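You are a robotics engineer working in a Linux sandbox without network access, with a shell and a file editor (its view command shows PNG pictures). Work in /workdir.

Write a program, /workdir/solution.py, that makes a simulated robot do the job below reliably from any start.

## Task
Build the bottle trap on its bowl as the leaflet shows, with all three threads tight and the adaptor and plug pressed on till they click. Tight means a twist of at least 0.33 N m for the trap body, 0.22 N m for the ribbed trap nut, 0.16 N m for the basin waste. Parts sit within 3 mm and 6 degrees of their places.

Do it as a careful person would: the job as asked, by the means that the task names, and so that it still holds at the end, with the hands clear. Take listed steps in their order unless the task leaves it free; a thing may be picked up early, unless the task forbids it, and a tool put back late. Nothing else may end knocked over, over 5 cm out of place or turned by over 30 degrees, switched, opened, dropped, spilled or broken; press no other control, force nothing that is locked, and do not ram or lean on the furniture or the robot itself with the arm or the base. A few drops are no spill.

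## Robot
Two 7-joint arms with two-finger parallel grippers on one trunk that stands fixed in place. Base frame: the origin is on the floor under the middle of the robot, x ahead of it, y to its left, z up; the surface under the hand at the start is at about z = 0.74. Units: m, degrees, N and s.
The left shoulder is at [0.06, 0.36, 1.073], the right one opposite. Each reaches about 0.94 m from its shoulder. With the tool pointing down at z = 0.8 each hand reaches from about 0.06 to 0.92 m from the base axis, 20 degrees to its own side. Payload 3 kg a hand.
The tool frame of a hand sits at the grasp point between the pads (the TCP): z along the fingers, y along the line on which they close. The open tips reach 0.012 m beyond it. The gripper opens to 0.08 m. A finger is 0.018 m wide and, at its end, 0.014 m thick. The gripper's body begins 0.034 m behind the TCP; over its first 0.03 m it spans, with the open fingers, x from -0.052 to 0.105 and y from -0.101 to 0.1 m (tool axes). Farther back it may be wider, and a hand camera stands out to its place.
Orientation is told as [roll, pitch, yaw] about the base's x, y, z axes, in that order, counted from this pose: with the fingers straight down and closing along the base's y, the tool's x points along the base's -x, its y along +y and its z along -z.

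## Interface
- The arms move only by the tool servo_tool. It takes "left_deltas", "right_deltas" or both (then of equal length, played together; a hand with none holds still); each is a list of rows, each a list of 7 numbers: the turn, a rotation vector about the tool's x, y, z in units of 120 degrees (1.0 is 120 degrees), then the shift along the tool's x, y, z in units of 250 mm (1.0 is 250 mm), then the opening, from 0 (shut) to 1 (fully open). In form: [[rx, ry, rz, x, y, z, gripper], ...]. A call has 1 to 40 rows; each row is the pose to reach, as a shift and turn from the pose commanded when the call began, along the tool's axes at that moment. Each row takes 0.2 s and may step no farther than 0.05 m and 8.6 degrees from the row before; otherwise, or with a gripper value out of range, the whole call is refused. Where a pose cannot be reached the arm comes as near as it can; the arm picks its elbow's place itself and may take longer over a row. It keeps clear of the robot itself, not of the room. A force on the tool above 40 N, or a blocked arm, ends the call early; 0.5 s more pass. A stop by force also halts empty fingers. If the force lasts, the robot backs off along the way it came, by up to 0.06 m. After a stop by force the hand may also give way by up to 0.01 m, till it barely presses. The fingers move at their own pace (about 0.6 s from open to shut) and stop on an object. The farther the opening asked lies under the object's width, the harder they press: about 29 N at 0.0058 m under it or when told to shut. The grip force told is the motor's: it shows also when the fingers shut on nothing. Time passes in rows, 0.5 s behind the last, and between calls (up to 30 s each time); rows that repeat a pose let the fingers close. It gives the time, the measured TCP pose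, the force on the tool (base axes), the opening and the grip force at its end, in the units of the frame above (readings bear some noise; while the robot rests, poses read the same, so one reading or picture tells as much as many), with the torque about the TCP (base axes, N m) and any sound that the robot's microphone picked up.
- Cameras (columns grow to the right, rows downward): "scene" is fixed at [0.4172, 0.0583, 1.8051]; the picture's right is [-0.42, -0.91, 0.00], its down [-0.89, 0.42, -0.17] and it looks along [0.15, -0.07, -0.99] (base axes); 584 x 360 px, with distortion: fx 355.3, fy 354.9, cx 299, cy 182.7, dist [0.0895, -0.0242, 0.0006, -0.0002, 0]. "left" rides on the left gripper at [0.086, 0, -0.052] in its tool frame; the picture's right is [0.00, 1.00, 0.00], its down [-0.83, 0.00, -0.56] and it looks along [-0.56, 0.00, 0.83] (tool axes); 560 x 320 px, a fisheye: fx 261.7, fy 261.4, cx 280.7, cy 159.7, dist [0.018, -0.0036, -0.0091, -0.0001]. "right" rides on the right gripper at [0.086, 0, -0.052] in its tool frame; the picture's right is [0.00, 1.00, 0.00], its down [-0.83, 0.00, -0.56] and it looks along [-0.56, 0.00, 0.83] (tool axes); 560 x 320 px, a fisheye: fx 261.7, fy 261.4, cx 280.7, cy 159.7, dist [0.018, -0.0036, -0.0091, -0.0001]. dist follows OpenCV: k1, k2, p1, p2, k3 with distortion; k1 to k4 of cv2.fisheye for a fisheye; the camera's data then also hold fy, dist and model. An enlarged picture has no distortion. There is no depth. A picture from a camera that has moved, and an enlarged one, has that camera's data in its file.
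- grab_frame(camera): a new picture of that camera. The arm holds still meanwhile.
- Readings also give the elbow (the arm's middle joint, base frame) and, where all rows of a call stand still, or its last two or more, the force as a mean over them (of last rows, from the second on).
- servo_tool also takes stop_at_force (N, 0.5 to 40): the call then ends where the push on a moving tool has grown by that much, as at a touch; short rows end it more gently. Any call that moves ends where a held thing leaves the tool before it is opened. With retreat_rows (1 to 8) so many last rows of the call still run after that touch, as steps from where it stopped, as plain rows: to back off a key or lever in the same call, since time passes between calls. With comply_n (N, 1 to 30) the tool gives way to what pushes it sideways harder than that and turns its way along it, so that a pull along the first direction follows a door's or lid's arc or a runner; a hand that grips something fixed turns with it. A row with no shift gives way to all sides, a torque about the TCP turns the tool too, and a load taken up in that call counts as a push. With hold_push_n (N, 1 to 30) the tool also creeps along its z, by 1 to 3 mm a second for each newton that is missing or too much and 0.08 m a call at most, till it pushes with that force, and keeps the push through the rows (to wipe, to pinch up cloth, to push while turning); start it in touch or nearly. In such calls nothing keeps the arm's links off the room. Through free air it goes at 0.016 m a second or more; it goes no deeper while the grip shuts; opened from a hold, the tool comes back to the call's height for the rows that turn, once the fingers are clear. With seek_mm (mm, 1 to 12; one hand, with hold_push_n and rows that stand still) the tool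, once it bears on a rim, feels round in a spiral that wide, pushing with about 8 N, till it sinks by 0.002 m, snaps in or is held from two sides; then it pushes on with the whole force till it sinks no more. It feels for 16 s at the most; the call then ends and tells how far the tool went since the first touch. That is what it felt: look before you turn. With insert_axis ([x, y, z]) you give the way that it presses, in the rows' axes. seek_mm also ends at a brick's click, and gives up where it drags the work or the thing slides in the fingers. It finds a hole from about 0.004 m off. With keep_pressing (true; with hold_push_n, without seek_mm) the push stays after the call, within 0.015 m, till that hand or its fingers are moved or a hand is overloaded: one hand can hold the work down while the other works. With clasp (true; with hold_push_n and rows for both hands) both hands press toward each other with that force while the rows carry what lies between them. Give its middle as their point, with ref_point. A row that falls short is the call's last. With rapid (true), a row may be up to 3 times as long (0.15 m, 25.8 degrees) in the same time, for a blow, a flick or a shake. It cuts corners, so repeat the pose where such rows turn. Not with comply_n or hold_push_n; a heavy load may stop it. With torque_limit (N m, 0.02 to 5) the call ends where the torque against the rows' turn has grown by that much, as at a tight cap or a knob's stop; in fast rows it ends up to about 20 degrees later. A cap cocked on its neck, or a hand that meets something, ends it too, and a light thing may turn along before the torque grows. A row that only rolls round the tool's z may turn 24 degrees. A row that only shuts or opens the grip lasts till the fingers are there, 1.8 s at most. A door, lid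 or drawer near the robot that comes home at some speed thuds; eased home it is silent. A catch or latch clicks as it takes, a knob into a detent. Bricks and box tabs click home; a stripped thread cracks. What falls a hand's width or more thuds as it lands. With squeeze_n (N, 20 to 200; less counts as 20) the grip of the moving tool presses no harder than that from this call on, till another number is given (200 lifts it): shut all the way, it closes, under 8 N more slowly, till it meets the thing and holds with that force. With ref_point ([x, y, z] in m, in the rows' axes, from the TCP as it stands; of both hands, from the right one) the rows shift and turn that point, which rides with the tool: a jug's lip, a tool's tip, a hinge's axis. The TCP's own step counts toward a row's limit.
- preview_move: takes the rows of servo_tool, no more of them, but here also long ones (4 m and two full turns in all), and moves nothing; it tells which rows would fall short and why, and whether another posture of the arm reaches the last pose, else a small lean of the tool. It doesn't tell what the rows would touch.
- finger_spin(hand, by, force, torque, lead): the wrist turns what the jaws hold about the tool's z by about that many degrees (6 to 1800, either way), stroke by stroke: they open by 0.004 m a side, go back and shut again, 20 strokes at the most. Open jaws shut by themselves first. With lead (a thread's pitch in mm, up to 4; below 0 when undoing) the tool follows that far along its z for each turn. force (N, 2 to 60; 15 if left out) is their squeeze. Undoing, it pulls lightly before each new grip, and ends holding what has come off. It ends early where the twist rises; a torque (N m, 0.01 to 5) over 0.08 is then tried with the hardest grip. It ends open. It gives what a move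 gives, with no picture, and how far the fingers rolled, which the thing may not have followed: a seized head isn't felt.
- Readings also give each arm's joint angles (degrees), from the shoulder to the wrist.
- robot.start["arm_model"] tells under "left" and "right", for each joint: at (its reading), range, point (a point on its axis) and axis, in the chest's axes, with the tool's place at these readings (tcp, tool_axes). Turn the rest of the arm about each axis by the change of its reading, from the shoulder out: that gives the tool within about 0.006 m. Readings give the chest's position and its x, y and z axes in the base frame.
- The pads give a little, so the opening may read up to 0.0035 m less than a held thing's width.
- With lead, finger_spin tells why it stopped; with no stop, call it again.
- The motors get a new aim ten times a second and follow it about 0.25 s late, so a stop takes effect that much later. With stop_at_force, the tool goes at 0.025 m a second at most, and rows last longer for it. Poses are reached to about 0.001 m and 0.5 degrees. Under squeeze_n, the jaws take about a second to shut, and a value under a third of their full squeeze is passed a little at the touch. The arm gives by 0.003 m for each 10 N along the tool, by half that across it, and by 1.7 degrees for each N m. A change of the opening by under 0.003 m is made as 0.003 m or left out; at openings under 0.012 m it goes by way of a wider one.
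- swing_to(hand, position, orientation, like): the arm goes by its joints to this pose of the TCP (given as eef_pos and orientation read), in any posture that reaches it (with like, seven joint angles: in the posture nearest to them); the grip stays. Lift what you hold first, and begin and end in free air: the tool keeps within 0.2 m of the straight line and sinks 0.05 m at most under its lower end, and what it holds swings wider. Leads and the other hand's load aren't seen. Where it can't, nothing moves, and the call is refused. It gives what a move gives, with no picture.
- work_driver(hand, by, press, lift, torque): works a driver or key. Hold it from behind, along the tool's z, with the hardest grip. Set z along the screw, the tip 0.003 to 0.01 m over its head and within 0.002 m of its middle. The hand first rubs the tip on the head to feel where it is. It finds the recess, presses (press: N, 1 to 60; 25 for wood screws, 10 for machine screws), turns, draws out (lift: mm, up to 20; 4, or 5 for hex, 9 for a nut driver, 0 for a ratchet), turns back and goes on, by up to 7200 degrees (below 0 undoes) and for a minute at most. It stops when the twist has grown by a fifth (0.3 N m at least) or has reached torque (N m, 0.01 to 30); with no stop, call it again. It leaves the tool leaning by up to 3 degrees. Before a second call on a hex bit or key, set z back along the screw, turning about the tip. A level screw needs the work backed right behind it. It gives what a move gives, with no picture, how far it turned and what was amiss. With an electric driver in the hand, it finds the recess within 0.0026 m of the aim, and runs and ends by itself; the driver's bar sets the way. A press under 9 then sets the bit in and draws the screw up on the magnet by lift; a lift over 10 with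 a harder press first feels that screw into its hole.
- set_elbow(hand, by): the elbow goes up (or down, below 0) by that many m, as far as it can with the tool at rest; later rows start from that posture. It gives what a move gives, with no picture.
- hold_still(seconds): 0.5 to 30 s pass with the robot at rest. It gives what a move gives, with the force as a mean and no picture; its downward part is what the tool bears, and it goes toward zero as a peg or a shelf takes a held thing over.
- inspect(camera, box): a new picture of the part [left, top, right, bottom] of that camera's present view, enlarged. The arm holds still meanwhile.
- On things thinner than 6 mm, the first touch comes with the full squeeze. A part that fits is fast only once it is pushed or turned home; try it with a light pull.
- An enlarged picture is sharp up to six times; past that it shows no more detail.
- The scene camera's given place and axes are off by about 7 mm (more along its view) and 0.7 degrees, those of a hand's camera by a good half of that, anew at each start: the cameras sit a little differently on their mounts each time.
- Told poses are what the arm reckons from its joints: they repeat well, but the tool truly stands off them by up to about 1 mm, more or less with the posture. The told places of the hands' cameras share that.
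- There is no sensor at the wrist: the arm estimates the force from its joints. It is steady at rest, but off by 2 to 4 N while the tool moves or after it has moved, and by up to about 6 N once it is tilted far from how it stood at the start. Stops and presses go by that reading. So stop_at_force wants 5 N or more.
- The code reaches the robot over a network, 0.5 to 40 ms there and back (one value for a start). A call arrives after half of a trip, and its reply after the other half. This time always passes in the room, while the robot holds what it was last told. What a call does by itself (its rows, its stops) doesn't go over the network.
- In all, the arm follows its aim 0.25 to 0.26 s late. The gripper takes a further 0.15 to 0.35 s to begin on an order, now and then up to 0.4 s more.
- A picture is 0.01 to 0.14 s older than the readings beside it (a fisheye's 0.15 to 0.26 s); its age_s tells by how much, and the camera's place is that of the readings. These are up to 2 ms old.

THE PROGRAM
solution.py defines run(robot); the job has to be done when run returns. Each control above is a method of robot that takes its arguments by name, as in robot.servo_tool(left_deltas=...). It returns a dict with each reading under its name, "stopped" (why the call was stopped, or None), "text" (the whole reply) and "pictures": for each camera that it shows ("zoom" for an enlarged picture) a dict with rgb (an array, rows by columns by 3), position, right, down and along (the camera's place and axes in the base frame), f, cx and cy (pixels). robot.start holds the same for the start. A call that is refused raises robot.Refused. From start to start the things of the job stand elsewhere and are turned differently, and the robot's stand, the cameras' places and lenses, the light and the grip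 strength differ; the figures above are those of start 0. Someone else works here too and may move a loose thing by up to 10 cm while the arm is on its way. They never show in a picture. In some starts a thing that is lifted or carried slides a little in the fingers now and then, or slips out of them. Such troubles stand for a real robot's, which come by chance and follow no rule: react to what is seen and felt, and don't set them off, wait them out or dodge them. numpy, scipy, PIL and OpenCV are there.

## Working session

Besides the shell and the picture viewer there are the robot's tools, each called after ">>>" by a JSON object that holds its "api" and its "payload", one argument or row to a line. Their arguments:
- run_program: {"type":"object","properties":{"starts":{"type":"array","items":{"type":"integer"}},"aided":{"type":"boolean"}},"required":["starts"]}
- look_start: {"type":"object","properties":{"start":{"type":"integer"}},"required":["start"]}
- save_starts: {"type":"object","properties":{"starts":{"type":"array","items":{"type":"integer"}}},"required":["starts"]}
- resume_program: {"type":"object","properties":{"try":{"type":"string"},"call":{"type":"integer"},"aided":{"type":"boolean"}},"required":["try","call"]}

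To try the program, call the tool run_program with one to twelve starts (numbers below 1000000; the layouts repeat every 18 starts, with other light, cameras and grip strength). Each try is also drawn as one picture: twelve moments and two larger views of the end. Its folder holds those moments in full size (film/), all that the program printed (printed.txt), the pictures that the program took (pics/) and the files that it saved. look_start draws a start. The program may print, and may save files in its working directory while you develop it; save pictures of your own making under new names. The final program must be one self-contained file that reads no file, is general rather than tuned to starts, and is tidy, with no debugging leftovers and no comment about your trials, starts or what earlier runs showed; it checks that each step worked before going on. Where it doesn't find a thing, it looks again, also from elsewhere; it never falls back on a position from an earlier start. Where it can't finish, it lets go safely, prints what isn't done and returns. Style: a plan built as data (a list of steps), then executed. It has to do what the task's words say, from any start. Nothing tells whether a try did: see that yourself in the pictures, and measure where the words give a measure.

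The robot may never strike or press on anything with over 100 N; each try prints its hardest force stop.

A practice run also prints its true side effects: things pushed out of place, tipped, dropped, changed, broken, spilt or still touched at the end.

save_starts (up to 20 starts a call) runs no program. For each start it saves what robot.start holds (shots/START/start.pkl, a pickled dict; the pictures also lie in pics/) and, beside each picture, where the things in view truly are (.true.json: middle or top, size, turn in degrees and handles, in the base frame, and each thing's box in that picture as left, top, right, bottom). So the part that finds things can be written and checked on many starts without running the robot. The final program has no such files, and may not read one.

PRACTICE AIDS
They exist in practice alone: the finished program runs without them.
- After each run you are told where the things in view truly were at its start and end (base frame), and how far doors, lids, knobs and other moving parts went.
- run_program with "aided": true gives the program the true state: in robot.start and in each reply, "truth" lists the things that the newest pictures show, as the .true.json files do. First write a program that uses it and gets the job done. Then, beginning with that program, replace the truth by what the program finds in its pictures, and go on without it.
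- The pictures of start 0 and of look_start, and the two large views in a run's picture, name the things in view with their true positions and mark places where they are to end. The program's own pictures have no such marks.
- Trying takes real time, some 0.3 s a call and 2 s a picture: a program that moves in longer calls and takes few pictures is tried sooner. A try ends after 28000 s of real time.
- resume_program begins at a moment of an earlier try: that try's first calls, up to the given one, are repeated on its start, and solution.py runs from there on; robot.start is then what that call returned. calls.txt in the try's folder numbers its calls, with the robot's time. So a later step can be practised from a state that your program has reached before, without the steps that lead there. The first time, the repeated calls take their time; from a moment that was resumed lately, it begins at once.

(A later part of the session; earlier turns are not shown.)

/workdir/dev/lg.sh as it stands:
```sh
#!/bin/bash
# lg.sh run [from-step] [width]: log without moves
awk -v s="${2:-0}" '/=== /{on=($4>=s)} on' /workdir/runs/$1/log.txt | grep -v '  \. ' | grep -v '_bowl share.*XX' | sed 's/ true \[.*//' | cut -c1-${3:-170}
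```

```bash
cd /workdir; dev/lg.sh 029_start3 2 150 | grep -v '^\S* \S* done' | head -70; grep -a "spin\|finge" runs/029_start*/log.txt | sed 's/runs.029_//; s/ F\[.*\] / /' | cut -c1-200
```

```text
[76 189s] === 2 put the dip tube onto the bowl (try 0) real 221s cpu 34s
[76 189s] choose dip None
[76 189s] choose dip ('left', 150, 0, [0.87, 0.5, 0.0])
[80 202s] ov033_dip share 0.81 moved [ 0.3 -0.2 -0.5] err [-0.4  1.3 -0.8] tilt 180/180
[86 218s] ov034_dip share 0.63 moved [ 0.2 -5.1 -0.4] err [ 1.5  0.6 -1.5] tilt 91/91
[89 224s] ov035_dip share 0.85 moved [-1.6  0.6  1.6] err [0.3 1.2 0.2] tilt 91/91
[98 250s] ov036_dip share 0.72 moved [ 0.2 -0.3 -0.2] err [ 0.6 -0.2 -1.5] tilt 0/1
[98 250s] ov037_bowl share 0.68 moved [-0.6 -0.2  0.8] err [-0.3 -0.1 -0.6] tilt 0/0
[104 261s] ov038_dip share 0.89 moved [-0.5  0.  -0.7] err [ 0.6  0.  -0.9] tilt 1/0
[104 261s] === 3 make room round the bowl (try 0) real 343s cpu 37s
[104 261s] choose pipe ('left', 0, 0, [-0.5, 0.87, 0.0])
[108 274s] ov039_pipe share 0.92 moved [-0.6 -0.8  0.2] err [ 0.8  0.8 -0.2] tilt 0/0
[114 286s] ov040_pipe share 0.67 moved [ 0.1  0.2 -0. ] err [ 1.2  0.7 -0.3] tilt 0/0
[118 293s] === 4 put the trap body onto the dip tube (try 0) real 389s cpu 39s
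[118 293s] choose body ('left', -75, 0, [0.87, -0.5, 0.0])
[121 300s] ov041_body share 0.81 moved [ 1.7  1.8 -0.6] err [1.5 1.6 0.1] tilt 91/92
[127 316s] ov042_body share 0.75 moved [ 1.  -0.4 -0.7] err [ 1.6  0.9 -1. ] tilt 1/1
[129 317s] ov043_body share 0.77 moved [ 0.2 -0.2  0.3] err [ 1.8  0.7 -0.8] tilt 0/1
[129 317s] ov044_dip share 0.71 moved [1.5 0.6 0.9] err [2.  0.7 0. ] tilt 1/0
[135 330s] ov045_body share 0.79 moved [-0.4  0.6 -0.4] err [ 0.9  1.3 -0.6] tilt 0/0
[135 330s] === 5 screw the trap body tight (try 0) real 452s cpu 43s
[140 349s] ov046_body share 0.73 moved [ 0.2 -1.2 -1. ] err [ 1.2  0.2 -1.6] tilt 0/0
[148 446s] ov047_body share 0.72 moved [-0.9 -0.2 -6.3] err [ 0.6  0.5 -1.7] tilt 1/0
[172 482s] === 6 put the inlet pipe onto the trap body (try 0) real 776s cpu 45s
[172 482s] choose pipe ('left', 0, 0, [-0.5, 0.87, 0.0])
[176 496s] ov048_pipe share 0.92 moved [-0.3 -2.2  1.2] err [ 0.1 -0.1  0.7] tilt 0/0
[182 510s] ov049_pipe share 0.62 moved [0.1 0.4 1.2] err [ 0.9 -0.2  0.9] tilt 1/0
[182 510s] ov050_body share 0.41 moved [-0.1 -0.1  1.7] err [ 0.2 -0.3  0. ] tilt 1/0
[184 512s] ov051_pipe share 0.61 moved [-0.1  0.2  0.1] err [1.5 0.  0. ] tilt 1/0
[184 512s] ov052_body share 0.47 moved [-0.3 -0.5  1.9] err [ 0.1 -0.4  0.1] tilt 1/0
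[190 526s] ov053_pipe share 0.84 moved [0.7 0.4 0.5] err [1.4 0.5 0.1] tilt 0/0
[190 526s] === 7 put the cone seal onto the inlet pipe (try 0) real 845s cpu 48s
[190 526s] choose cone ('left', 0, -16.6, [-0.26, 0.97, 0.0])
[193 536s] ov054_cone share 0.98 moved [ 0.4 -0.1  1.3] err [ 0.3 -0.1  1.4] tilt 0/0
[199 548s] MISHAP the cone seal slipped out of the fingers
[199 548s] === 7 put the cone seal onto the inlet pipe (try 1) real 876s cpu 51s
[204 563s] hunt cone x1 0.66 0s err [ 0.2 -0.9  0.4] tilt 14/25
[206 566s] ov055_cone share 0.98 moved [-0.2  1.2 -0.3] err [0.2 0.  0. ] tilt 24/25
[206 566s] choose cone ('left', 0, 16.6, [-0.26, 0.97, 0.0])
[210 581s] ov056_cone share 0.99 moved [-0.3 -0.6  1.3] err [-0.2 -0.6  1.3] tilt 25/25
[217 597s] ov057_cone share 0.78 moved [-2.6  1.  -3.1] err [-0.8  0.6  1.7] tilt 14/14
[217 597s] ov058_pipe share 0.77 moved [-1.  -0.4  0.7] err [0.5 0.1 0.8] tilt 0/0
[219 603s] ov059_cone share 0.83 moved [ 0.7 -0.8 -0.4] err [-0.4  1.1  1.9] tilt 1/1
[219 603s] ov060_pipe share 0.75 moved [ 0.5  0.1 -0.1] err [1.  0.2 0.7] tilt 0/0
[225 614s] ov061_cone share 0.91 moved [ 1.1 -0.  -6.6] err [  0.9   0.4 -37.6] tilt 1/14
[225 614s] === 8 put the slip ring onto the inlet pipe (try 0) real 972s cpu 56s
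[225 614s] choose slip ('left', 0, 0, [-0.5, 0.87, 0.0])
[228 622s] ov062_slip share 0.99 moved [ 0.3 -1.3  1. ] err [ 0.4 -0.4  0.3] tilt 1/0
[234 637s] ov063_slip share 0.72 moved [-0.4 -0.1  3.3] err [-0.7  0.1  1.6] tilt 1/1
[234 637s] ov064_pipe share 0.58 moved [-0.5 -0.5 -0.1] err [ 0.5 -0.3  0.6] tilt 0/0
[238 643s] MISHAP the slip ring caught on its way down
[238 643s] === 8 put the slip ring onto the inlet pipe (try 1) real 1026s cpu 58s
[240 648s] ov065_slip share 0.69 moved [-3.2 -1.   2.7] err [-3.1 -0.7  2.8] tilt 14/14
[240 648s] ov066_pipe share 0.56 moved [-1.1  0.   0.7] err [-0.6 -0.3  1.3] tilt 0/0
[242 654s] ov067_slip share 0.61 moved [-0.2  0.2  0. ] err [-4.   0.1  2.2] tilt 0/1
[242 654s] ov068_pipe share 0.44 moved [ 2.   0.3 -2.1] err [ 1.4 -0.  -0.8] tilt 0/0
[244 656s] ov069_slip share 0.65 moved [ 2.1  0.3 -1. ] err [-1.7  0.2  1. ] tilt 0/1
[244 656s] ov070_pipe share 0.52 moved [ 0.6  0.6 -1.5] err [-0.1  0.3 -0.2] tilt 0/0
[248 661s] MISHAP the slip ring caught on its way down
[248 661s] === 8 put the slip ring onto the inlet pipe (try 2) real 1080s cpu 59s
[250 666s] ov071_slip share 0.57 moved [-3.1  8.3  2.8] err [-3.1 11.9  5.5] tilt 6/4
[250 666s] ov072_pipe share 0.64 moved [ 1.5 -0.6  0.2] err [ 1.5 -0.3 -0. ] tilt 0/0
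[254 671s] MISHAP the slip ring caught on its way down
[254 671s] END real 1110s cpu 60s
start3/log.txt:[144 442s]   . r finge0 [534.    0.1 869.4] [ -0.1   0.5 -33.3] w59.9 Tz0.10 q7 62 fingers rolled: 928.0 | strokes: 8 | stopped: the twist at the wrist rose to the torque asked for
start3/log.txt:[199 548s] MISHAP the cone seal slipped out of the fingers
start8/log.txt:[115 338s]   . r finge0 [ 733.9 -148.2  869.8] [ 0.   0.6 22.8] w59.9 Tz0.18 q7 -1 fingers rolled: 1037.0 | strokes: 9 | stopped: the twist at the wrist rose to the torque asked for
start8/log.txt:[230 614s]   . r finge0 [ 729.7 -148.4  884. ] [-2.  -2.8 -0.4] w73.0 Tz0.14 q7 20 fingers rolled: 893.0 | strokes: 7 | stopped: the twist at the wrist rose to the torque asked for
```

View /workdir/runs/029_start8/film.png

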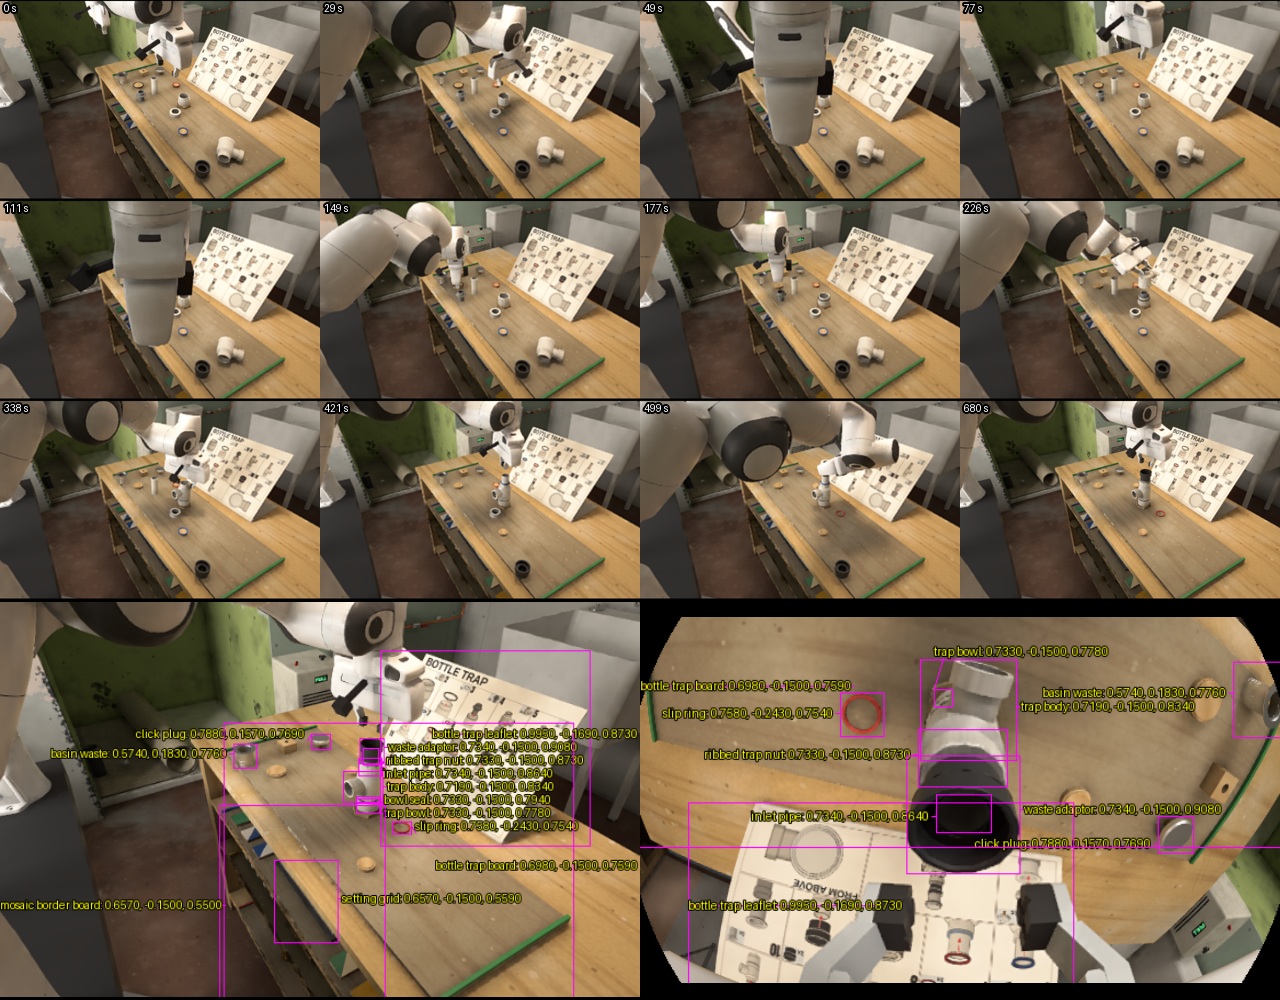

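```bash
cd /workdir && ls && wc -l src/* && cat build.sh
```

```text
__pycache__
base0.py
base1.py
build.sh
dev
last.sh
m1.py
mont.py
pics
runs
shots
solution.py
src
start0
view
  219 src/a_geometry.py
   60 src/b_parts.py
  228 src/c_vision.py
  209 src/d_arms.py
  139 src/e_bench.py
  477 src/f_job.py
  168 src/g_plan.py
 1500 total
#!/bin/bash
# build.sh [dev]: concatenates src/*.py (+ dev/tail.py) into solution.py
cd /workdir; python3 - "$@" <<'P'
import glob,sys
fs=sorted(glob.glob('src/[a-z]_*.py'))+(['dev/'+a+'.py' for a in sys.argv[1:]])
open('solution.py','w').write('\n\n\n'.join(open(f).read().strip('\n') for f in fs)+'\n')
P
python3 -m py_compile solution.py && wc -l solution.py; python3 -m pyflakes solution.py 2>/dev/null | head
```

```bash
cd /workdir && cat src/a_geometry.py src/b_parts.py
```

```text
from collections import Counter
from contextlib import suppress
from dataclasses import dataclass, replace
from functools import lru_cache

import cv2
import numpy as np
from scipy.optimize import least_squares
from scipy.spatial.transform import Rotation

# ---------------------------------------------------------------- poses (4 x 4, metres)

MM = 0.001
UP = np.array([0.0, 0.0, 1.0])


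def shift(*offset):
    pose = np.eye(4)
    pose[:3, 3] = offset
    return pose


def turn(axis, degrees):
    pose = np.eye(4)
    pose[:3, :3] = Rotation.from_euler(axis, degrees, degrees=True).as_matrix()
    return pose


DOWN = turn("y", 180)


def twist(six):
    """The pose made of a shift and a rotation vector."""
    pose = shift(*six[:3])
    pose[:3, :3] = Rotation.from_rotvec(six[3:]).as_matrix()
    return pose


def untwist(pose):
    return np.r_[pose[:3, 3], Rotation.from_matrix(pose[:3, :3]).as_rotvec()]


def inverse(pose):
    return np.linalg.inv(pose)


def apply(pose, points):
    return points @ pose[:3, :3].T + pose[:3, 3]


def moved_to(pose, position):
    pose = pose.copy()
    pose[:3, 3] = position
    return pose


def raised(pose, height):
    return shift(0, 0, height) @ pose


def aligned(pose, target):
    """The pose moved onto the target's axis and foot with the least turn."""
    swing = Rotation.align_vectors([target[:3, 2]], [pose[:3, 2]])[0].as_rotvec()
    return moved_to(twist([0, 0, 0, *swing]) @ pose, target[:3, 3])


def apart(first, second):
    """The distance and the degrees between two poses."""
    change = untwist(inverse(first) @ second)
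    return length(change[:3]), np.degrees(length(change[3:]))


def near(first, second, distance, degrees):
    return all(np.less(apart(first, second), (distance, degrees)))


def between(first, second, share):
    return first @ twist(share * untwist(inverse(first) @ second))


def length(vectors):
    return np.linalg.norm(vectors, axis=-1)


def unit(vectors):
    return vectors / np.maximum(length(vectors), 1e-12)[..., None]


def tilt(pose):
    """Degrees between a pose's z axis and the vertical."""
    return np.degrees(np.arccos(np.clip(pose[2, 2], -1, 1)))


def lattice(*axes):
    return np.stack(np.meshgrid(*axes, indexing="ij"), -1).reshape(-1, len(axes))


def span(start, end, step):
    """Evenly spread values or points from start to end, no farther apart than step."""
    return np.linspace(start, end, 1 + int(np.ceil(np.linalg.norm(np.subtract(end, start)) / step)))


# ---------------------------------------------------------------- shapes (given in mm)

class Lathe:
    """A solid of revolution, from the corners (radius, height) of its cross-section."""
    GRAIN = 0.1 * MM

    def __init__(self, *section, place=np.eye(4)):
        self.section, self.place = np.array(section) * MM, place
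        self.sides = list(zip(self.section, np.roll(self.section, -1, 0)))
        cut = np.zeros((1000, 400), np.uint8)
        cv2.fillPoly(cut, [np.int32(np.round(self.section / self.GRAIN)) + (0, 20)], 1)
        self.core = cv2.erode(cut, np.ones((5, 5))) > 0
        rings = np.vstack([span(a, b, 3 * MM) for a, b in self.sides])
        self.skin = apply(place, np.vstack([self.circle(r, z)[0] for r, z in rings]))
        self.rims = [self.circle(r, z) for r, z in self.section if r > 0]

    @staticmethod
    def circle(radius, height):
        count = 1 + int(2 * np.pi * radius / (2.5 * MM))
        angle = 2 * np.pi * np.arange(count) / count
        cos, sin = np.cos(angle), np.sin(angle)
        return np.c_[radius * cos, radius * sin, np.full(count, height)], np.c_[-sin, cos, 0 * cos]

    def contains(self, points):
        x, y, z = (apply(inverse(self.place), points) / self.GRAIN).T
        return self.core[np.clip(z + 20.5, 0, 999).astype(int), np.minimum(np.hypot(x, y) + 0.5, 399).astype(int)].T

    def lines(self, eye):
        """Points and directions of the rims and of the outline as seen from eye."""
        x, y, z = apply(inverse(self.place), eye)
        lines = list(self.rims)
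        for (r0, z0), (r1, z1) in self.sides:
            if z1 - z0 > 3 * MM:
                cosine = (r0 + (z - z0) * (r1 - r0) / (z1 - z0)) / max(np.hypot(x, y), MM)
                for angle in np.arctan2(y, x) + np.arccos([cosine] if abs(cosine) < 1 else []) * [[1], [-1]]:
                    for cos, sin in zip(np.cos(angle), np.sin(angle)):
                        lines.append(segment([r0 * cos, r0 * sin, z0], [r1 * cos, r1 * sin, z1], 2 * MM))
        points, directions = map(np.vstack, zip(*lines))
        return apply(self.place, points), directions @ self.place[:3, :3].T


class Box:
    """A block between two corners."""

    def __init__(self, low, high, place=np.eye(4), grain=3):
        self.low, self.high, self.place = np.array(low) * MM, np.array(high) * MM, place
        corners = lattice(*zip(self.low, self.high))
        step = max(3 * MM, length(self.high - self.low) / 60)
        edges = [segment(a, b, step) for a in corners for b in corners if (b > a).sum() == (b != a).sum() == 1]
        self.edges = [np.vstack(part) for part in zip(*edges)]
        points = lattice(*(span(a, b, grain * MM) for a, b in zip(self.low, self.high)))
        self.skin = apply(place, points[((points == self.low) | (points == self.high)).any(1)])

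    def contains(self, points):
        points = apply(inverse(self.place), points)
        return ((points > self.low + 0.2 * MM) & (points < self.high - 0.2 * MM)).all(-1)

    def lines(self, eye):
        return apply(self.place, self.edges[0]), self.edges[1] @ self.place[:3, :3].T


def segment(start, end, step):
    points = span(start, end, step)
    return (points[1:] + points[:-1]) / 2, unit(np.diff(points, axis=0))


class Shape:
    """A rigid thing made of solids. Its origin is the middle of its foot."""
    RAY = np.cumsum(np.geomspace(0.4, 4.5, 64)) * MM

    def __init__(self, *solids):
        self.solids = solids
        self.skin = np.vstack([solid.skin for solid in solids])
        self.height = solids[0].skin[:, 2].max()
        self.middle = UP * self.height / 2
        self.radius = length(self.skin - self.middle).max()
        self.round = len(solids) == 1
        self.sketches = {}

    def resting(self, leaning):
        """Poses on a level surface through the origin: each stable one, and with leaning also slanted ones."""
        radii, heights = self.solids[0].section.T

        def stance(slant):
            return np.max(radii * np.sin(np.radians(slant)) - (heights - self.middle[2]) * np.cos(np.radians(slant)))

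        slants = [0, 180] + [a for a in range(1, 180) if stance(a - 1) > stance(a) <= stance(a + 1)] + leaning
        poses = []
        for slant in slants:
            rolls = [0] if self.round or slant in (0, 180) else [-80, 80]
            for bearing in range(0, 360, 360 if self.round and slant in (0, 180) else 15):
                poses += [shift(0, 0, stance(slant)) @ turn("z", bearing) @ turn("y", slant) @ turn("z", roll)
                          @ shift(*-self.middle) for roll in rolls]
        return poses

    def hides(self, points, eye):
        """Which points this shape covers from eye."""
        rays = unit(eye - points)
        begin = np.maximum(((self.middle - points) * rays).sum(1) - self.radius, 0)
        probes = points[:, None] + rays[:, None] * (begin[:, None] + self.RAY)[..., None]
        return np.any([solid.contains(probes).any(1) for solid in self.solids], axis=0)

    def edges(self, eye):
        points, directions = map(np.vstack, zip(*(solid.lines(eye) for solid in self.solids)))
        seen = ~self.hides(points, eye)
        return points[seen], directions[seen]

    def sketch(self, eye):
        """A thinned set of edges, shared between similar views."""
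        x, y, z = eye - self.middle
        bearing = np.degrees(np.arctan2(y, x))
        key = (0 if self.round else 10 * round(bearing / 10), 4 * round(np.degrees(np.arctan2(np.hypot(x, y), z)) / 4),
               2 ** (round(2 * np.log2(length(eye - self.middle))) / 2))
        if key not in self.sketches:
            edges = self.edges(self.middle + (turn("z", key[0]) @ turn("y", key[1]))[:3, 2] * key[2])
            self.sketches[key] = [part[::1 + len(part) // 130] for part in edges]
        return [apply(turn("z", bearing if self.round else 0), part) for part in self.sketches[key]]
# ---------------------------------------------------------------- the kit

TABLE = 0.74
WHITE = (-0.45, -0.4, 0.04), (2, 0.06, 0.5)
GREY = (-1.4, -0.4, 0.06), (0.25, 0.06, 0.5)
BLACK = (-3, -0.4, -0.1), (-0.4, 0.15, 0.6)
CHROME = (-0.9, -0.4, 0.05), (2, 0.06, 0.6)
BLUE = (-1.5, -1.5, 0.35), (1, -0.15, 2)
RED = (-1.5, 0.25, -0.4), (1, 2, 0.4)


@dataclass(frozen=True)
class Part:
    """tint bounds its lightness, redness and blueness against the board. top and foot are the bands
    (radius, height in mm) that the jaws take from either end; a ring is pinched at the radius wall.
    A part with no foot band is the same either way up."""
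    title: str
    tint: tuple
    shape: Shape
    top: tuple = None
    foot: tuple = None
    wall: float = None

    def looks_like(self, tint):
        return bool(np.all((self.tint[0] < tint) & (tint < self.tint[1])))


PARTS = {
    "bowl": Part("bowl", WHITE, Shape(Lathe((21.5, 12), (27, 12.5), (27, 39.4), (24, 39.4), (24, 51), (21.5, 51)))),
    "cone": Part("cone seal", BLUE, Shape(Lathe((16.4, 0), (19.1, 0), (20, 4.1), (16.4, 4.1))), wall=16.6),
    "slip": Part("slip ring", RED, Shape(Lathe((16.4, 0), (20, 0), (20, 2.6), (16.4, 2.6))), top=(20, 3.5), wall=16.6),
    "adaptor": Part("adaptor", BLACK, Shape(Lathe(
        (16.3, 0), (21, 0), (21, 21.5), (24.4, 21.5), (24.4, 35.1), (20, 35.1), (20, 21.7), (12.9, 21.7), (12.9, 18.1),
        (16.3, 18.1))), top=(24.4, 28), foot=(21, 6)),
    "seal": Part("bowl seal", BLACK, Shape(Lathe((24.3, 0.2), (28, 0.2), (28, 2.5), (24.3, 2.5))), wall=24.5),
    "pipe": Part("inlet pipe", WHITE, Shape(Lathe((13.9, 0), (16.1, 0), (16.1, 87.1), (13.9, 87.1))), top=(16, 73)),
    "body": Part("trap body", WHITE, Shape(
        Lathe((25.5, 0), (28.4, 0), (28.4, 14.1), (27.6, 14.1), (27.6, 52), (20, 60), (20, 75.9), (17.3, 75.9),
              (17.3, 59.2), (25.5, 51)),
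        Lathe((14, 22), (16.6, 22), (16.6, 42), (19.3, 42), (19.3, 56), (15.7, 56), (15.7, 44.3), (14, 44.3),
              place=shift(0, 0, 0.035) @ turn("y", 90))), top=(20, 70), foot=(28.4, 5)),
    "dip": Part("dip tube", GREY, Shape(Lathe(
        (10.6, 0), (13, 0), (13, 32), (23.5, 32), (23.5, 33.8), (16, 33.8), (16, 47.5), (12.5, 47.5), (12.5, 34.4),
        (10.6, 34.4))), top=(16, 45.5), foot=(13, 8)),
    "waste": Part("basin waste", CHROME, Shape(Lathe(
        (17.6, 0), (20.2, 0), (20.2, 45.7), (29.1, 45.7), (29.1, 47.1), (19, 47.1), (17.6, 44.1))),
        top=(29.1, 45), foot=(20.2, 8)),
    "nut": Part("trap nut", WHITE, Shape(Lathe(
        (20.9, 0), (24.4, 0), (24.4, 18.7), (16.3, 18.7), (16.3, 17), (20.9, 17))), top=(24.4, 15), foot=(24.4, 4)),
    "plug": Part("plug", CHROME, Shape(Lathe(
        (0, 0), (6.3, 0), (6.3, 23.8), (26, 23.8), (26, 30.9), (23.5, 33.5), (0, 33.5))), top=(26, 32), foot=(6.3, 8)),
}

# The board's origin is the foot of its bowl. Each ring is laid out on a peg.
BOARD = Shape(Box((-183, -430, -12), (113, 430, 0)), Box((-183, 423, 0), (113, 430, 9)),
              Box((-183, -430, 0), (113, -423, 9)), Box((-50, 325, 0), (-10, 365, 27)))
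PEGS = [Lathe((0, 0), (base, 0), (base, 9), (boss, 9), (boss, 12.4), (0, 12.4), place=shift(x * MM, y * MM, 0))
        for x, y, base, boss in ((-110, 250, 25.8, 22.4), (-110, -150, 17.8, 15), (60, 150, 17.8, 15))]
SOCKET = Lathe((27, 0), (36, 0), (36, 10), (27, 10))
LEAFLET = Box((-8, -218, 0), (8, 218, 315), place=turn("y", 30))
```

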